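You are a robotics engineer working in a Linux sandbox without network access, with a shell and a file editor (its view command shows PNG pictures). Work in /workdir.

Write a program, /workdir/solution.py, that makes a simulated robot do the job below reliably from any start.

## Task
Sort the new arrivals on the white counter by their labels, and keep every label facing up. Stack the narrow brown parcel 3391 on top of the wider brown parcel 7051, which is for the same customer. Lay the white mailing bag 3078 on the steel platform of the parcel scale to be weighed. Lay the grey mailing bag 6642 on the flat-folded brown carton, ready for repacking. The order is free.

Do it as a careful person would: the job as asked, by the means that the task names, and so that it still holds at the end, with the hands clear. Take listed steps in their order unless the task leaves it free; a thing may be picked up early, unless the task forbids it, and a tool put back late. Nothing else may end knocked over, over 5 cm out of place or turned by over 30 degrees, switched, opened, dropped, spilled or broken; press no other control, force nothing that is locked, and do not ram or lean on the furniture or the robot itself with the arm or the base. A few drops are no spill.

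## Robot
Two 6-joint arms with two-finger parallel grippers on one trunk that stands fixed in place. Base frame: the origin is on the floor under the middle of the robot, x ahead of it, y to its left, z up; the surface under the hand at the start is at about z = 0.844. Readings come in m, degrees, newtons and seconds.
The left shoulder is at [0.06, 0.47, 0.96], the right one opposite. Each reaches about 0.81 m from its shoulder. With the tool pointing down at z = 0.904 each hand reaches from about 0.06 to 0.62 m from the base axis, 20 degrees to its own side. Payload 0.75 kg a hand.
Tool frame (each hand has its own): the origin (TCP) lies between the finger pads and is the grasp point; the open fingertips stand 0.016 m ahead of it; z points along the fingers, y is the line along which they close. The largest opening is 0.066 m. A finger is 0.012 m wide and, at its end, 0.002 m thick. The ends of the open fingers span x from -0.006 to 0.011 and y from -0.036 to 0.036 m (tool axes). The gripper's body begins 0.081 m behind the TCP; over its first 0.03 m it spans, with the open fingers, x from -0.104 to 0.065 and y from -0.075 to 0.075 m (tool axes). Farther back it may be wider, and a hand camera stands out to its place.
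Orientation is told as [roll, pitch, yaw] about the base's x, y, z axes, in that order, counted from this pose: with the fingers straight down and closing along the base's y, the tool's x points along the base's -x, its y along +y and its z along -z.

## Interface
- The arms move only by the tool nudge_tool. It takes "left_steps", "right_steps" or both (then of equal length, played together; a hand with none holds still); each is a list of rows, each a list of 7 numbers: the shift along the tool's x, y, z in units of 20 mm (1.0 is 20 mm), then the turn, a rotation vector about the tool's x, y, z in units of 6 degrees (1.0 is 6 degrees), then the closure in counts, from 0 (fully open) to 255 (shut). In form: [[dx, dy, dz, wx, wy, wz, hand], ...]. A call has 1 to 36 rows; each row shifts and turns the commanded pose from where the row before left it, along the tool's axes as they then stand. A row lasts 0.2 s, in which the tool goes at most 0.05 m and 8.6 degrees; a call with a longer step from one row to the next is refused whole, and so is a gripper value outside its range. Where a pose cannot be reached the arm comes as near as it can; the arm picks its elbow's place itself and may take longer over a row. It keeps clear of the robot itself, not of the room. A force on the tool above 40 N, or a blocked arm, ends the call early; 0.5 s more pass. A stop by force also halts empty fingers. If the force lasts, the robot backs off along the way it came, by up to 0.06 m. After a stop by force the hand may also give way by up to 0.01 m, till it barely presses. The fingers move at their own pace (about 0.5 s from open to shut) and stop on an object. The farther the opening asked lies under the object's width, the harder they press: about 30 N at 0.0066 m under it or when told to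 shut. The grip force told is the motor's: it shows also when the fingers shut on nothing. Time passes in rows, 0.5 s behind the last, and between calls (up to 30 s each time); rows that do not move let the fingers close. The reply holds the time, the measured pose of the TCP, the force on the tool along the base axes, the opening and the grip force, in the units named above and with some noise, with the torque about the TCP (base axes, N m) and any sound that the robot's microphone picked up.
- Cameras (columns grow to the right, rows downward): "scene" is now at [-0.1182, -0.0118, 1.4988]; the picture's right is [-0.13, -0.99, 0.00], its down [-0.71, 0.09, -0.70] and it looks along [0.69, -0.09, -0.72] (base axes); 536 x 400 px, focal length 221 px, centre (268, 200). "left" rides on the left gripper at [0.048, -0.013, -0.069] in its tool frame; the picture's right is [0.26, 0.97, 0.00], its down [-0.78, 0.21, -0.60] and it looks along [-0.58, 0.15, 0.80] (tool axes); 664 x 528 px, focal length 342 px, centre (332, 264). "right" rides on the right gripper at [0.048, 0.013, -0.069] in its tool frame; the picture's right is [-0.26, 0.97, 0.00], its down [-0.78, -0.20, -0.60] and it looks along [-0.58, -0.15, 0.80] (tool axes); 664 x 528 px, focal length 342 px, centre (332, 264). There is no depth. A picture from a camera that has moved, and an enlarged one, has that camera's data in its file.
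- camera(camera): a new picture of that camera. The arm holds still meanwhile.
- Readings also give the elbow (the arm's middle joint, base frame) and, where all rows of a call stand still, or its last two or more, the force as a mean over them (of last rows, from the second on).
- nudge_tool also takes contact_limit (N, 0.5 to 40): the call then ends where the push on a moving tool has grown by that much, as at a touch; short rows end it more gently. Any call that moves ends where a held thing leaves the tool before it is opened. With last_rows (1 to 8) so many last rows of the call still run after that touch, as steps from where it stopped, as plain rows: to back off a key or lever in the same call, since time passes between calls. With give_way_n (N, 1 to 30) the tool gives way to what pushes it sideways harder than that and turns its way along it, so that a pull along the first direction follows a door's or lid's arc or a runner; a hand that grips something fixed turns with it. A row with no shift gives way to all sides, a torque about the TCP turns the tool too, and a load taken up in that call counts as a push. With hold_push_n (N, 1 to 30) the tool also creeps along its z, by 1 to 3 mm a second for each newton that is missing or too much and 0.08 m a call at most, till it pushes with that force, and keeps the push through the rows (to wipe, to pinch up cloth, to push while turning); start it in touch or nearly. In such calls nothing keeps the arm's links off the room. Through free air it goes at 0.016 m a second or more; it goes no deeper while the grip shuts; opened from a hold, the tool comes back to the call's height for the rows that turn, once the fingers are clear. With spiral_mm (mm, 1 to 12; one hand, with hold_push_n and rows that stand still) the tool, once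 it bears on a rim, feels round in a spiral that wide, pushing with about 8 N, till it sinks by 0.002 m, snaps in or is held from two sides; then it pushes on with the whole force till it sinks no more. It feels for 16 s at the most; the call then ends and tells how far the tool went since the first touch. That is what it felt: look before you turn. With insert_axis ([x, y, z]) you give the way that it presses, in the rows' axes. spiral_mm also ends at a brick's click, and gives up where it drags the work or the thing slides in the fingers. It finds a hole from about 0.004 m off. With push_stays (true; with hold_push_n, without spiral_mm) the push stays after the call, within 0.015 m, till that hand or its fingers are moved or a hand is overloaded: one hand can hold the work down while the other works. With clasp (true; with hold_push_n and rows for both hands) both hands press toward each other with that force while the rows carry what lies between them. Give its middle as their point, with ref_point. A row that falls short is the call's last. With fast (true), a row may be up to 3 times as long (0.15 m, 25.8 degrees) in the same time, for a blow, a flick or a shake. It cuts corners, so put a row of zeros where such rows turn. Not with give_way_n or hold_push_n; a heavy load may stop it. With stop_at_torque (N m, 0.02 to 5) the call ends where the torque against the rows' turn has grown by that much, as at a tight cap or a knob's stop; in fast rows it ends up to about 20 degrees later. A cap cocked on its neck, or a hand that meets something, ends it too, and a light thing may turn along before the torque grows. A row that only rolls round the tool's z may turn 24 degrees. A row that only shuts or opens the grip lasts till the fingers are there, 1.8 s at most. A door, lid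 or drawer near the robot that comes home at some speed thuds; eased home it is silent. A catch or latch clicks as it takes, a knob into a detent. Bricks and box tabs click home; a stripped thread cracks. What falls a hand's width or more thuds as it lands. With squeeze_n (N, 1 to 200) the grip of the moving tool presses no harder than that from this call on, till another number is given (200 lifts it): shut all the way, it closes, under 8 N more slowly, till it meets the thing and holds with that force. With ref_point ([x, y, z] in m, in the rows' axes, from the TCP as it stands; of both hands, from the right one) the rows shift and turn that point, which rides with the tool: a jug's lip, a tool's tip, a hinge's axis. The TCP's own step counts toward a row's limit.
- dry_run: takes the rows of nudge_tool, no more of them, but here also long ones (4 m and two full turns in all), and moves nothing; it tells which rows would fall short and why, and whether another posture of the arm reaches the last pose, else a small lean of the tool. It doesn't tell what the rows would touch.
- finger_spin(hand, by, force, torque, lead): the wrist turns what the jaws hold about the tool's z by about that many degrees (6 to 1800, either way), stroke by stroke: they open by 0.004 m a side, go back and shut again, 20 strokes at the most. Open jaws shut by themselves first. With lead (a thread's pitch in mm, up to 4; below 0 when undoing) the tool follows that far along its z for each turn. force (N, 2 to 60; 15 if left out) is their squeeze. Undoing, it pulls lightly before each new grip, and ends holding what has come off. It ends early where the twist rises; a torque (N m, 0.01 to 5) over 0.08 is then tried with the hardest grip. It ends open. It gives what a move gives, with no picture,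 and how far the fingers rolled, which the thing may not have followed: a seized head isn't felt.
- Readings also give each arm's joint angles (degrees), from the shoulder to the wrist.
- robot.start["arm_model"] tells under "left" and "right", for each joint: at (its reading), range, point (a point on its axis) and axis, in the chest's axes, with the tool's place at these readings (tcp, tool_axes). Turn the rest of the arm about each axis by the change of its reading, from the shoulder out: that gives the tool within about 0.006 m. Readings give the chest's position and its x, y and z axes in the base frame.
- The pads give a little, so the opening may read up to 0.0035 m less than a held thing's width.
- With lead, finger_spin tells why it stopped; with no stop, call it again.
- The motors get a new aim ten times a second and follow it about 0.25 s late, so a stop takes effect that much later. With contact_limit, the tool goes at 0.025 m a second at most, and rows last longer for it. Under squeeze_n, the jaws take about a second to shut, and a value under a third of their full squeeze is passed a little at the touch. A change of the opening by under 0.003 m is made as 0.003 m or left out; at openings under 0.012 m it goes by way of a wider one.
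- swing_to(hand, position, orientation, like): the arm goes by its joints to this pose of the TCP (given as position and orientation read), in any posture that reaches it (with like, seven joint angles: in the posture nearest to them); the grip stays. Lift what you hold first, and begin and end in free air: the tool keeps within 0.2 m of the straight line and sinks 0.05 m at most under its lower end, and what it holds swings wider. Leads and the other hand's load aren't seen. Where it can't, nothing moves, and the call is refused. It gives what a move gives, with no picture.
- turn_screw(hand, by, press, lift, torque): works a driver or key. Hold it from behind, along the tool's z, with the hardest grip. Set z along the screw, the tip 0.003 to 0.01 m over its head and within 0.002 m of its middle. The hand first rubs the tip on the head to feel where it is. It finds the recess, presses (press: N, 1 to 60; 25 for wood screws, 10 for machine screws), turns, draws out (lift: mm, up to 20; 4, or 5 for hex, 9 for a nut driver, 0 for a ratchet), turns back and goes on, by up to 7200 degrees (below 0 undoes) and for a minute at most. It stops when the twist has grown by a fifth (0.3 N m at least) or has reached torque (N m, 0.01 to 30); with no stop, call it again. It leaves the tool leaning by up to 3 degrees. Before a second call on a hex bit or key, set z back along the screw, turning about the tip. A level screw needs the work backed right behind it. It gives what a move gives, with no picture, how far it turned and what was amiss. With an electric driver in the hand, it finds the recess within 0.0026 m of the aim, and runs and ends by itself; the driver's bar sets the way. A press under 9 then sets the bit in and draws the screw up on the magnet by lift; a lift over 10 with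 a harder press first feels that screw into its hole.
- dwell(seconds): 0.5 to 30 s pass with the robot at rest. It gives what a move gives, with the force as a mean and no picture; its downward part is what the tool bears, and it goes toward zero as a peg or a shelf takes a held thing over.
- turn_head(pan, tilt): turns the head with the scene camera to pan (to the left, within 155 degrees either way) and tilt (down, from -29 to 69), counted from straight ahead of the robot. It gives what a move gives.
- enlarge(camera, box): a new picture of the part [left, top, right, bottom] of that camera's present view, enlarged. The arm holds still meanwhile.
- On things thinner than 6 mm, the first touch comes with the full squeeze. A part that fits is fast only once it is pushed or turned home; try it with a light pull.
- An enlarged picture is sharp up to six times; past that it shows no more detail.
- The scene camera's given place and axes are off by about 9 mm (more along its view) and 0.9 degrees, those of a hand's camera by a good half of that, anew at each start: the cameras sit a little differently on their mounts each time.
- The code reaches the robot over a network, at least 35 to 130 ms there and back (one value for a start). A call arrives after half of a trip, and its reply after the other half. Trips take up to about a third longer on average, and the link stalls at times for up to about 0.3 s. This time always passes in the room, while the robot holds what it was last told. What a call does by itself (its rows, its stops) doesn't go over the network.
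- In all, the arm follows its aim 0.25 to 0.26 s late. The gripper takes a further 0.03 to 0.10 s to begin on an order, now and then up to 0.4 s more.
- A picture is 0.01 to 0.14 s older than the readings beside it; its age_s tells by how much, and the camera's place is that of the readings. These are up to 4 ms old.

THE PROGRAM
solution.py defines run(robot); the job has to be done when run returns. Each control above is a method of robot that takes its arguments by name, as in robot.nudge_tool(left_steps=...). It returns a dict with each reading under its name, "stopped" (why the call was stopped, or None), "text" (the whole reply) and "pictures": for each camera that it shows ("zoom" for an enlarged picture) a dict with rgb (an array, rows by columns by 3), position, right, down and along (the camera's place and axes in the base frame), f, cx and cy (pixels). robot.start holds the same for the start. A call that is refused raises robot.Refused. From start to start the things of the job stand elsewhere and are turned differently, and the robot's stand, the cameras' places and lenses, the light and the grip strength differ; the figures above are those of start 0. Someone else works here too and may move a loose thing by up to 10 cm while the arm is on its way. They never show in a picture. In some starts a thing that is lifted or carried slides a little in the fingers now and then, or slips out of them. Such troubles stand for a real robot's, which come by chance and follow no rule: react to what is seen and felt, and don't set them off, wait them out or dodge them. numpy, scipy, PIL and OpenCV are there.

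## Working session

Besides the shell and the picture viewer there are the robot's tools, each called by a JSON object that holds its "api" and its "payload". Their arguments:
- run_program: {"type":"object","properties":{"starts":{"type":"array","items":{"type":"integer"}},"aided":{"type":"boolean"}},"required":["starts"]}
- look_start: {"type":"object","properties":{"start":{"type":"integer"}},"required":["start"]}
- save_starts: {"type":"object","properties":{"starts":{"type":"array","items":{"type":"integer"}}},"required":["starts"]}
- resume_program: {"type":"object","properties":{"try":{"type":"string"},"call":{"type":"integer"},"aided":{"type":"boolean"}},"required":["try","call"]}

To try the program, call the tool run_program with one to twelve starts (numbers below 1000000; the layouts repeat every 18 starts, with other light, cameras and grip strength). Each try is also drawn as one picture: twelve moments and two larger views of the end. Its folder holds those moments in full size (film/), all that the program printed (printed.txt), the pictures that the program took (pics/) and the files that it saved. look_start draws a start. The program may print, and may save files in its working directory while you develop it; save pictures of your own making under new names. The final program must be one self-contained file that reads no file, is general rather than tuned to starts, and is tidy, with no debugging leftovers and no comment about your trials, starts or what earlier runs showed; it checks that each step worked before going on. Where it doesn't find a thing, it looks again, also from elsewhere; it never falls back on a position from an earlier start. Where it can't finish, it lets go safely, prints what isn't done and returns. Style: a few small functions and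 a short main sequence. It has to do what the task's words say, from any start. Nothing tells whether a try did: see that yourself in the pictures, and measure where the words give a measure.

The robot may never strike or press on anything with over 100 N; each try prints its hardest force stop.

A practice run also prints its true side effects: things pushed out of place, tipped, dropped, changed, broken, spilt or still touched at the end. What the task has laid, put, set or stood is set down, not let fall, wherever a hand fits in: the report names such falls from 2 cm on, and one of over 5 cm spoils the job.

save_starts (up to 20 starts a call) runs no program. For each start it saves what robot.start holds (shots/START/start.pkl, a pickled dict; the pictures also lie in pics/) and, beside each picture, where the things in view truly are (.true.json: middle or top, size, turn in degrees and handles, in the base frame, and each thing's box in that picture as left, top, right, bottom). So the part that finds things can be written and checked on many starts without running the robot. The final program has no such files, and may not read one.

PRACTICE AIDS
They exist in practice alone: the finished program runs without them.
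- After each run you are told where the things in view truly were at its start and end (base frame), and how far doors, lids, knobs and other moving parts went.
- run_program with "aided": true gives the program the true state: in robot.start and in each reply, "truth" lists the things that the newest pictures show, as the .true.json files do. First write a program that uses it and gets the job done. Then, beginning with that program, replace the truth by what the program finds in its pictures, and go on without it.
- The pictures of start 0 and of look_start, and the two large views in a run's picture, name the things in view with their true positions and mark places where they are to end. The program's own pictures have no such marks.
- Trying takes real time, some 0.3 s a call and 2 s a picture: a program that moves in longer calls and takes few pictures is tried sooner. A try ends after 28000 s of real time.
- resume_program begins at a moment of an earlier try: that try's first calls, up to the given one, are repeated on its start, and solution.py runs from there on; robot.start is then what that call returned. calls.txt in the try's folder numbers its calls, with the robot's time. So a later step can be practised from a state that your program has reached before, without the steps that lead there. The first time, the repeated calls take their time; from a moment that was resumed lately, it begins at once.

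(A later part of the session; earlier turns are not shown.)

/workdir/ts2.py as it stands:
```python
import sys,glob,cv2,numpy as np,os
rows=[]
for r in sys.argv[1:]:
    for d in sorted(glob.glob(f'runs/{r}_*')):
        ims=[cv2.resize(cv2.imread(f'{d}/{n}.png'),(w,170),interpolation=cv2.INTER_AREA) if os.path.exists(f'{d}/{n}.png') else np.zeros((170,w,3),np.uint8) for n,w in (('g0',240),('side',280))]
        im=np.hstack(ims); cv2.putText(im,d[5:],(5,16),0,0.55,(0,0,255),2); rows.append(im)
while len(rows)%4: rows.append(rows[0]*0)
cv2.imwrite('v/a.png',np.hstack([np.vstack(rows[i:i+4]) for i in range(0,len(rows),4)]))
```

{"api": "run_program", "payload": {"starts": [61002,61006,61010,61013,62010,62014,62000,62003,63000,63004,63008,63011]}}

```text
start 61002: the program ran to its end; ended at 58 s after 43 calls; force stops 0; side effects: none; picture: runs/045_start61002/film.png
truly, at the start (base frame, m): parcel middle [0.368, -0.059, 0.881], turned 175.0 degrees; parcel middle [0.557, -0.042, 0.891], turned -128.0 degrees; mailing bag middle [0.624, 0.199, 0.854]; scale platform top [0.399, 0.23, 0.888], turned -90.0 degrees; mailing bag middle [0.641, -0.33, 0.857]; flat-folded carton middle [0.38, -0.37, 0.847], turned -90.0 degrees; scale tare key middle [0.254, 0.15, 0.877], slid to -0.0 (shut 0.0, open 0.002); parcel scale middle [0.37, 0.23, 0.866], turned -90.0 degrees; scale power switch middle [0.255, 0.315, 0.879], turned to 12.0 degrees (shut -12.0, open 12.0)
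truly, at the end (base frame, m): parcel middle [0.368, -0.059, 0.881], turned 175.0 degrees; parcel middle [0.557, -0.042, 0.891], turned -128.0 degrees; mailing bag middle [0.624, 0.199, 0.854]; scale platform top [0.399, 0.23, 0.888], turned -90.0 degrees; mailing bag middle [0.396, -0.355, 0.877]; flat-folded carton middle [0.38, -0.37, 0.847], turned -90.0 degrees; scale power switch middle [0.255, 0.315, 0.879], turned to 12.0 degrees (shut -12.0, open 12.0); parcel scale middle [0.37, 0.23, 0.866], turned -90.0 degrees; scale tare key middle [0.254, 0.15, 0.877], slid to -0.0 (shut 0.0, open 0.002)
truly, parts that move: scale tare key slides from 0 (shut) to 2 (open) mm: -0 at the start, -0 to -0 on the way, -0 at the end; scale power switch turns from -12 (shut) to 12 (open) degrees: 12 at the start, 12 to 12 on the way, 12 at the end

start 61006: the program ran to its end; ended at 59 s after 42 calls; force stops 0; side effects: none; picture: runs/045_start61006/film.png
truly, at the start (base frame, m): parcel middle [0.396, -0.112, 0.881], turned 135.0 degrees; parcel middle [0.592, -0.085, 0.891], turned -172.0 degrees; mailing bag middle [0.624, 0.148, 0.854]; scale platform top [0.399, 0.18, 0.888], turned -90.0 degrees; mailing bag middle [0.641, -0.38, 0.857]; flat-folded carton middle [0.38, -0.42, 0.847], turned -90.0 degrees; scale tare key middle [0.254, 0.1, 0.877], slid to -0.0 (shut 0.0, open 0.002); parcel scale middle [0.37, 0.18, 0.866], turned -90.0 degrees; scale power switch middle [0.255, 0.265, 0.879], turned to 12.0 degrees (shut -12.0, open 12.0)
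truly, at the end (base frame, m): parcel middle [0.396, -0.112, 0.881], turned 135.0 degrees; parcel middle [0.592, -0.085, 0.891], turned -172.0 degrees; mailing bag middle [0.624, 0.148, 0.854]; scale platform top [0.399, 0.18, 0.888], turned -90.0 degrees; mailing bag middle [0.366, -0.412, 0.878]; flat-folded carton middle [0.38, -0.42, 0.847], turned -90.0 degrees; scale power switch middle [0.255, 0.265, 0.879], turned to 12.0 degrees (shut -12.0, open 12.0); parcel scale middle [0.37, 0.18, 0.866], turned -90.0 degrees; scale tare key middle [0.254, 0.1, 0.877], slid to -0.0 (shut 0.0, open 0.002)
truly, parts that move: scale tare key slides from 0 (shut) to 2 (open) mm: -0 at the start, -0 to -0 on the way, -0 at the end; scale power switch turns from -12 (shut) to 12 (open) degrees: 12 at the start, 12 to 12 on the way, 12 at the end

start 61010: the program ran to its end; ended at 57 s after 42 calls; force stops 0; side effects: none; picture: runs/045_start61010/film.png
truly, at the start (base frame, m): parcel middle [0.395, -0.016, 0.881], turned 44.0 degrees; parcel middle [0.619, -0.05, 0.891], turned 52.0 degrees; mailing bag middle [0.624, 0.199, 0.854]; scale platform top [0.399, 0.23, 0.888], turned -90.0 degrees; mailing bag middle [0.641, -0.33, 0.857]; flat-folded carton middle [0.38, -0.37, 0.847], turned -90.0 degrees; scale tare key middle [0.254, 0.15, 0.877], slid to -0.0 (shut 0.0, open 0.002); parcel scale middle [0.37, 0.23, 0.866], turned -90.0 degrees; scale power switch middle [0.255, 0.315, 0.879], turned to 12.0 degrees (shut -12.0, open 12.0)
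truly, at the end (base frame, m): parcel middle [0.395, -0.016, 0.881], turned 44.0 degrees; parcel middle [0.619, -0.05, 0.891], turned 52.0 degrees; mailing bag middle [0.624, 0.199, 0.854]; scale platform top [0.399, 0.23, 0.888], turned -90.0 degrees; mailing bag middle [0.398, -0.346, 0.876]; flat-folded carton middle [0.38, -0.37, 0.847], turned -90.0 degrees; scale power switch middle [0.255, 0.315, 0.879], turned to 12.0 degrees (shut -12.0, open 12.0); parcel scale middle [0.37, 0.23, 0.866], turned -90.0 degrees; scale tare key middle [0.254, 0.15, 0.877], slid to -0.0 (shut 0.0, open 0.002)
truly, parts that move: scale tare key slides from 0 (shut) to 2 (open) mm: -0 at the start, -0 to -0 on the way, -0 at the end; scale power switch turns from -12 (shut) to 12 (open) degrees: 12 at the start, 12 to 12 on the way, 12 at the end

start 61013: the program ran to its end; ended at 58 s after 42 calls; force stops 0; side effects: none; picture: runs/045_start61013/film.png
truly, at the start (base frame, m): parcel middle [0.321, 0.032, 0.881], turned 0.0 degrees; parcel middle [0.555, 0.028, 0.891], turned -75.0 degrees; mailing bag middle [0.624, 0.248, 0.854]; scale platform top [0.399, 0.28, 0.888], turned -90.0 degrees; mailing bag middle [0.641, -0.28, 0.857]; flat-folded carton middle [0.38, -0.32, 0.847], turned -90.0 degrees; scale tare key middle [0.254, 0.2, 0.877], slid to -0.0 (shut 0.0, open 0.002); parcel scale middle [0.37, 0.28, 0.866], turned -90.0 degrees; scale power switch middle [0.255, 0.365, 0.879], turned to 12.0 degrees (shut -12.0, open 12.0)
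truly, at the end (base frame, m): parcel middle [0.321, 0.032, 0.881], turned 0.0 degrees; parcel middle [0.555, 0.028, 0.891], turned -75.0 degrees; mailing bag middle [0.624, 0.248, 0.854]; scale platform top [0.399, 0.28, 0.888], turned -90.0 degrees; mailing bag middle [0.401, -0.307, 0.878]; flat-folded carton middle [0.38, -0.32, 0.847], turned -90.0 degrees; scale power switch middle [0.255, 0.365, 0.879], turned to 12.0 degrees (shut -12.0, open 12.0); parcel scale middle [0.37, 0.28, 0.866], turned -90.0 degrees; scale tare key middle [0.254, 0.2, 0.877], slid to -0.0 (shut 0.0, open 0.002)
truly, parts that move: scale tare key slides from 0 (shut) to 2 (open) mm: -0 at the start, -0 to -0 on the way, -0 at the end; scale power switch turns from -12 (shut) to 12 (open) degrees: 12 at the start, 12 to 12 on the way, 12 at the end

start 62010: the program ran to its end; ended at 60 s after 44 calls; force stops 0; side effects: none; picture: runs/045_start62010/film.png
truly, at the start (base frame, m): parcel middle [0.368, -0.059, 0.881], turned 175.0 degrees; parcel middle [0.557, -0.042, 0.891], turned -128.0 degrees; mailing bag middle [0.624, 0.198, 0.854]; scale platform top [0.399, 0.23, 0.888], turned -90.0 degrees; mailing bag middle [0.641, -0.33, 0.857]; flat-folded carton middle [0.38, -0.37, 0.847], turned -90.0 degrees; scale tare key middle [0.254, 0.15, 0.877], slid to -0.0 (shut 0.0, open 0.002); parcel scale middle [0.37, 0.23, 0.866], turned -90.0 degrees; scale power switch middle [0.255, 0.315, 0.879], turned to 12.0 degrees (shut -12.0, open 12.0)
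truly, at the end (base frame, m): parcel middle [0.368, -0.059, 0.881], turned 175.0 degrees; parcel middle [0.557, -0.042, 0.891], turned -128.0 degrees; mailing bag middle [0.624, 0.198, 0.854]; scale platform top [0.399, 0.23, 0.888], turned -90.0 degrees; mailing bag middle [0.392, -0.365, 0.874]; flat-folded carton middle [0.38, -0.37, 0.847], turned -90.0 degrees; scale power switch middle [0.255, 0.315, 0.879], turned to 12.0 degrees (shut -12.0, open 12.0); parcel scale middle [0.37, 0.23, 0.866], turned -90.0 degrees; scale tare key middle [0.254, 0.15, 0.877], slid to -0.0 (shut 0.0, open 0.002)
truly, parts that move: scale tare key slides from 0 (shut) to 2 (open) mm: -0 at the start, -0 to -0 on the way, -0 at the end; scale power switch turns from -12 (shut) to 12 (open) degrees: 12 at the start, 12 to 12 on the way, 12 at the end

start 62014: the program ran to its end; ended at 57 s after 43 calls; force stops 0; side effects: none; picture: runs/045_start62014/film.png
truly, at the start (base frame, m): parcel middle [0.396, -0.112, 0.881], turned 135.0 degrees; parcel middle [0.592, -0.085, 0.891], turned -172.0 degrees; mailing bag middle [0.624, 0.148, 0.854]; scale platform top [0.399, 0.18, 0.888], turned -90.0 degrees; mailing bag middle [0.641, -0.38, 0.857]; flat-folded carton middle [0.38, -0.42, 0.847], turned -90.0 degrees; scale tare key middle [0.254, 0.1, 0.877], slid to -0.0 (shut 0.0, open 0.002); parcel scale middle [0.37, 0.18, 0.866], turned -90.0 degrees; scale power switch middle [0.255, 0.265, 0.879], turned to 12.0 degrees (shut -12.0, open 12.0)
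truly, at the end (base frame, m): parcel middle [0.396, -0.112, 0.881], turned 135.0 degrees; parcel middle [0.592, -0.085, 0.891], turned -172.0 degrees; mailing bag middle [0.624, 0.148, 0.854]; scale platform top [0.399, 0.18, 0.888], turned -90.0 degrees; mailing bag middle [0.397, -0.414, 0.879]; flat-folded carton middle [0.38, -0.42, 0.847], turned -90.0 degrees; scale power switch middle [0.255, 0.265, 0.879], turned to 12.0 degrees (shut -12.0, open 12.0); parcel scale middle [0.37, 0.18, 0.866], turned -90.0 degrees; scale tare key middle [0.254, 0.1, 0.877], slid to -0.0 (shut 0.0, open 0.002)
truly, parts that move: scale tare key slides from 0 (shut) to 2 (open) mm: -0 at the start, -0 to -0 on the way, -0 at the end; scale power switch turns from -12 (shut) to 12 (open) degrees: 12 at the start, 12 to 12 on the way, 12 at the end

start 62000: the program ran to its end; ended at 61 s after 44 calls; force stops 0; side effects: none; picture: runs/045_start62000/film.png
truly, at the start (base frame, m): parcel middle [0.395, -0.016, 0.881], turned 44.0 degrees; parcel middle [0.619, -0.05, 0.891], turned 52.0 degrees; mailing bag middle [0.624, 0.198, 0.854]; scale platform top [0.399, 0.23, 0.888], turned -90.0 degrees; mailing bag middle [0.641, -0.33, 0.857]; flat-folded carton middle [0.38, -0.37, 0.847], turned -90.0 degrees; scale tare key middle [0.254, 0.15, 0.877], slid to -0.0 (shut 0.0, open 0.002); parcel scale middle [0.37, 0.23, 0.866], turned -90.0 degrees; scale power switch middle [0.255, 0.315, 0.879], turned to 12.0 degrees (shut -12.0, open 12.0)
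truly, at the end (base frame, m): parcel middle [0.395, -0.016, 0.881], turned 44.0 degrees; parcel middle [0.619, -0.05, 0.891], turned 52.0 degrees; mailing bag middle [0.624, 0.198, 0.854]; scale platform top [0.399, 0.23, 0.888], turned -90.0 degrees; mailing bag middle [0.399, -0.352, 0.876]; flat-folded carton middle [0.38, -0.37, 0.847], turned -90.0 degrees; scale power switch middle [0.255, 0.315, 0.879], turned to 12.0 degrees (shut -12.0, open 12.0); parcel scale middle [0.37, 0.23, 0.866], turned -90.0 degrees; scale tare key middle [0.254, 0.15, 0.877], slid to -0.0 (shut 0.0, open 0.002)
truly, parts that move: scale tare key slides from 0 (shut) to 2 (open) mm: -0 at the start, -0 to -0 on the way, -0 at the end; scale power switch turns from -12 (shut) to 12 (open) degrees: 12 at the start, 12 to 12 on the way, 12 at the end

start 62003: the program ran to its end; ended at 60 s after 44 calls; force stops 0; side effects: none; picture: runs/045_start62003/film.png
truly, at the start (base frame, m): parcel middle [0.321, 0.032, 0.881], turned 0.0 degrees; parcel middle [0.555, 0.028, 0.891], turned -75.0 degrees; mailing bag middle [0.624, 0.248, 0.854]; scale platform top [0.399, 0.28, 0.888], turned -90.0 degrees; mailing bag middle [0.641, -0.28, 0.857]; flat-folded carton middle [0.38, -0.32, 0.847], turned -90.0 degrees; scale tare key middle [0.254, 0.2, 0.877], slid to -0.0 (shut 0.0, open 0.002); parcel scale middle [0.37, 0.28, 0.866], turned -90.0 degrees; scale power switch middle [0.255, 0.365, 0.879], turned to 12.0 degrees (shut -12.0, open 12.0)
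truly, at the end (base frame, m): parcel middle [0.321, 0.032, 0.881], turned 0.0 degrees; parcel middle [0.555, 0.028, 0.891], turned -75.0 degrees; mailing bag middle [0.624, 0.248, 0.854]; scale platform top [0.399, 0.28, 0.888], turned -90.0 degrees; mailing bag middle [0.405, -0.292, 0.88]; flat-folded carton middle [0.38, -0.32, 0.847], turned -90.0 degrees; scale power switch middle [0.255, 0.365, 0.879], turned to 12.0 degrees (shut -12.0, open 12.0); parcel scale middle [0.37, 0.28, 0.866], turned -90.0 degrees; scale tare key middle [0.254, 0.2, 0.877], slid to -0.0 (shut 0.0, open 0.002)
truly, parts that move: scale tare key slides from 0 (shut) to 2 (open) mm: -0 at the start, -0 to -0 on the way, -0 at the end; scale power switch turns from -12 (shut) to 12 (open) degrees: 12 at the start, 12 to 12 on the way, 12 at the end

start 63000: the program ran to its end; ended at 54 s after 40 calls; force stops 0; side effects: none; picture: runs/045_start63000/film.png
truly, at the start (base frame, m): parcel middle [0.368, -0.059, 0.881], turned 175.0 degrees; parcel middle [0.557, -0.042, 0.891], turned -128.0 degrees; mailing bag middle [0.624, 0.199, 0.854]; scale platform top [0.399, 0.23, 0.888], turned -90.0 degrees; mailing bag middle [0.641, -0.33, 0.857]; flat-folded carton middle [0.38, -0.37, 0.847], turned -90.0 degrees; scale tare key middle [0.254, 0.15, 0.877], slid to -0.0 (shut 0.0, open 0.002); parcel scale middle [0.37, 0.23, 0.866], turned -90.0 degrees; scale power switch middle [0.255, 0.315, 0.879], turned to 12.0 degrees (shut -12.0, open 12.0)
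truly, at the end (base frame, m): parcel middle [0.368, -0.059, 0.881], turned 175.0 degrees; parcel middle [0.557, -0.042, 0.891], turned -128.0 degrees; mailing bag middle [0.624, 0.199, 0.854]; scale platform top [0.399, 0.23, 0.888], turned -90.0 degrees; mailing bag middle [0.387, -0.356, 0.874]; flat-folded carton middle [0.38, -0.37, 0.847], turned -90.0 degrees; scale power switch middle [0.255, 0.315, 0.879], turned to 12.0 degrees (shut -12.0, open 12.0); parcel scale middle [0.37, 0.23, 0.866], turned -90.0 degrees; scale tare key middle [0.254, 0.15, 0.877], slid to -0.0 (shut 0.0, open 0.002)
truly, parts that move: scale tare key slides from 0 (shut) to 2 (open) mm: -0 at the start, -0 to -0 on the way, -0 at the end; scale power switch turns from -12 (shut) to 12 (open) degrees: 12 at the start, 12 to 12 on the way, 12 at the end

start 63004: the program ran to its end; ended at 59 s after 43 calls; force stops 0; side effects: none; picture: runs/045_start63004/film.png
truly, at the start (base frame, m): parcel middle [0.396, -0.112, 0.881], turned 135.0 degrees; parcel middle [0.592, -0.085, 0.891], turned -172.0 degrees; mailing bag middle [0.624, 0.148, 0.854]; scale platform top [0.399, 0.18, 0.888], turned -90.0 degrees; mailing bag middle [0.641, -0.38, 0.857]; flat-folded carton middle [0.38, -0.42, 0.847], turned -90.0 degrees; scale tare key middle [0.254, 0.1, 0.877], slid to -0.0 (shut 0.0, open 0.002); parcel scale middle [0.37, 0.18, 0.866], turned -90.0 degrees; scale power switch middle [0.255, 0.265, 0.879], turned to 12.0 degrees (shut -12.0, open 12.0)
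truly, at the end (base frame, m): parcel middle [0.396, -0.112, 0.881], turned 135.0 degrees; parcel middle [0.592, -0.085, 0.891], turned -172.0 degrees; mailing bag middle [0.624, 0.148, 0.854]; scale platform top [0.399, 0.18, 0.888], turned -90.0 degrees; mailing bag middle [0.381, -0.409, 0.879]; flat-folded carton middle [0.38, -0.42, 0.847], turned -90.0 degrees; scale power switch middle [0.255, 0.265, 0.879], turned to 12.0 degrees (shut -12.0, open 12.0); parcel scale middle [0.37, 0.18, 0.866], turned -90.0 degrees; scale tare key middle [0.254, 0.1, 0.877], slid to -0.0 (shut 0.0, open 0.002)
truly, parts that move: scale tare key slides from 0 (shut) to 2 (open) mm: -0 at the start, -0 to -0 on the way, -0 at the end; scale power switch turns from -12 (shut) to 12 (open) degrees: 12 at the start, 12 to 12 on the way, 12 at the end

start 63008: the program ran to its end; ended at 54 s after 41 calls; force stops 0; side effects: none; picture: runs/045_start63008/film.png
truly, at the start (base frame, m): parcel middle [0.395, -0.016, 0.881], turned 44.0 degrees; parcel middle [0.619, -0.05, 0.891], turned 52.0 degrees; mailing bag middle [0.624, 0.199, 0.854]; scale platform top [0.399, 0.23, 0.888], turned -90.0 degrees; mailing bag middle [0.641, -0.33, 0.857]; flat-folded carton middle [0.38, -0.37, 0.847], turned -90.0 degrees; scale tare key middle [0.254, 0.15, 0.877], slid to -0.0 (shut 0.0, open 0.002); parcel scale middle [0.37, 0.23, 0.866], turned -90.0 degrees; scale power switch middle [0.255, 0.315, 0.879], turned to 12.0 degrees (shut -12.0, open 12.0)
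truly, at the end (base frame, m): parcel middle [0.395, -0.016, 0.881], turned 44.0 degrees; parcel middle [0.619, -0.05, 0.891], turned 52.0 degrees; mailing bag middle [0.624, 0.199, 0.854]; scale platform top [0.399, 0.23, 0.888], turned -90.0 degrees; mailing bag middle [0.392, -0.35, 0.871]; flat-folded carton middle [0.38, -0.37, 0.847], turned -90.0 degrees; scale power switch middle [0.255, 0.315, 0.879], turned to 12.0 degrees (shut -12.0, open 12.0); parcel scale middle [0.37, 0.23, 0.866], turned -90.0 degrees; scale tare key middle [0.254, 0.15, 0.877], slid to -0.0 (shut 0.0, open 0.002)
truly, parts that move: scale tare key slides from 0 (shut) to 2 (open) mm: -0 at the start, -0 to -0 on the way, -0 at the end; scale power switch turns from -12 (shut) to 12 (open) degrees: 12 at the start, 12 to 12 on the way, 12 at the end

start 63011: the program ran to its end; ended at 59 s after 43 calls; force stops 0; side effects: none; picture: runs/045_start63011/film.png
truly, at the start (base frame, m): parcel middle [0.321, 0.032, 0.881], turned 0.0 degrees; parcel middle [0.555, 0.028, 0.891], turned -75.0 degrees; mailing bag middle [0.624, 0.248, 0.854]; scale platform top [0.399, 0.28, 0.888], turned -90.0 degrees; mailing bag middle [0.641, -0.28, 0.857]; flat-folded carton middle [0.38, -0.32, 0.847], turned -90.0 degrees; scale tare key middle [0.254, 0.2, 0.877], slid to -0.0 (shut 0.0, open 0.002); parcel scale middle [0.37, 0.28, 0.866], turned -90.0 degrees; scale power switch middle [0.255, 0.365, 0.879], turned to 12.0 degrees (shut -12.0, open 12.0)
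truly, at the end (base frame, m): parcel middle [0.321, 0.032, 0.881], turned 0.0 degrees; parcel middle [0.555, 0.028, 0.891], turned -75.0 degrees; mailing bag middle [0.624, 0.248, 0.854]; scale platform top [0.399, 0.28, 0.888], turned -90.0 degrees; mailing bag middle [0.4, -0.317, 0.871]; flat-folded carton middle [0.38, -0.32, 0.847], turned -90.0 degrees; scale power switch middle [0.255, 0.365, 0.879], turned to 12.0 degrees (shut -12.0, open 12.0); parcel scale middle [0.37, 0.28, 0.866], turned -90.0 degrees; scale tare key middle [0.254, 0.2, 0.877], slid to -0.0 (shut 0.0, open 0.002)
truly, parts that move: scale tare key slides from 0 (shut) to 2 (open) mm: -0 at the start, -0 to -0 on the way, -0 at the end; scale power switch turns from -12 (shut) to 12 (open) degrees: 12 at the start, 12 to 12 on the way, 12 at the end
```

```bash
cd /workdir && python3 ts2.py 045
```

```text
(no output)
```

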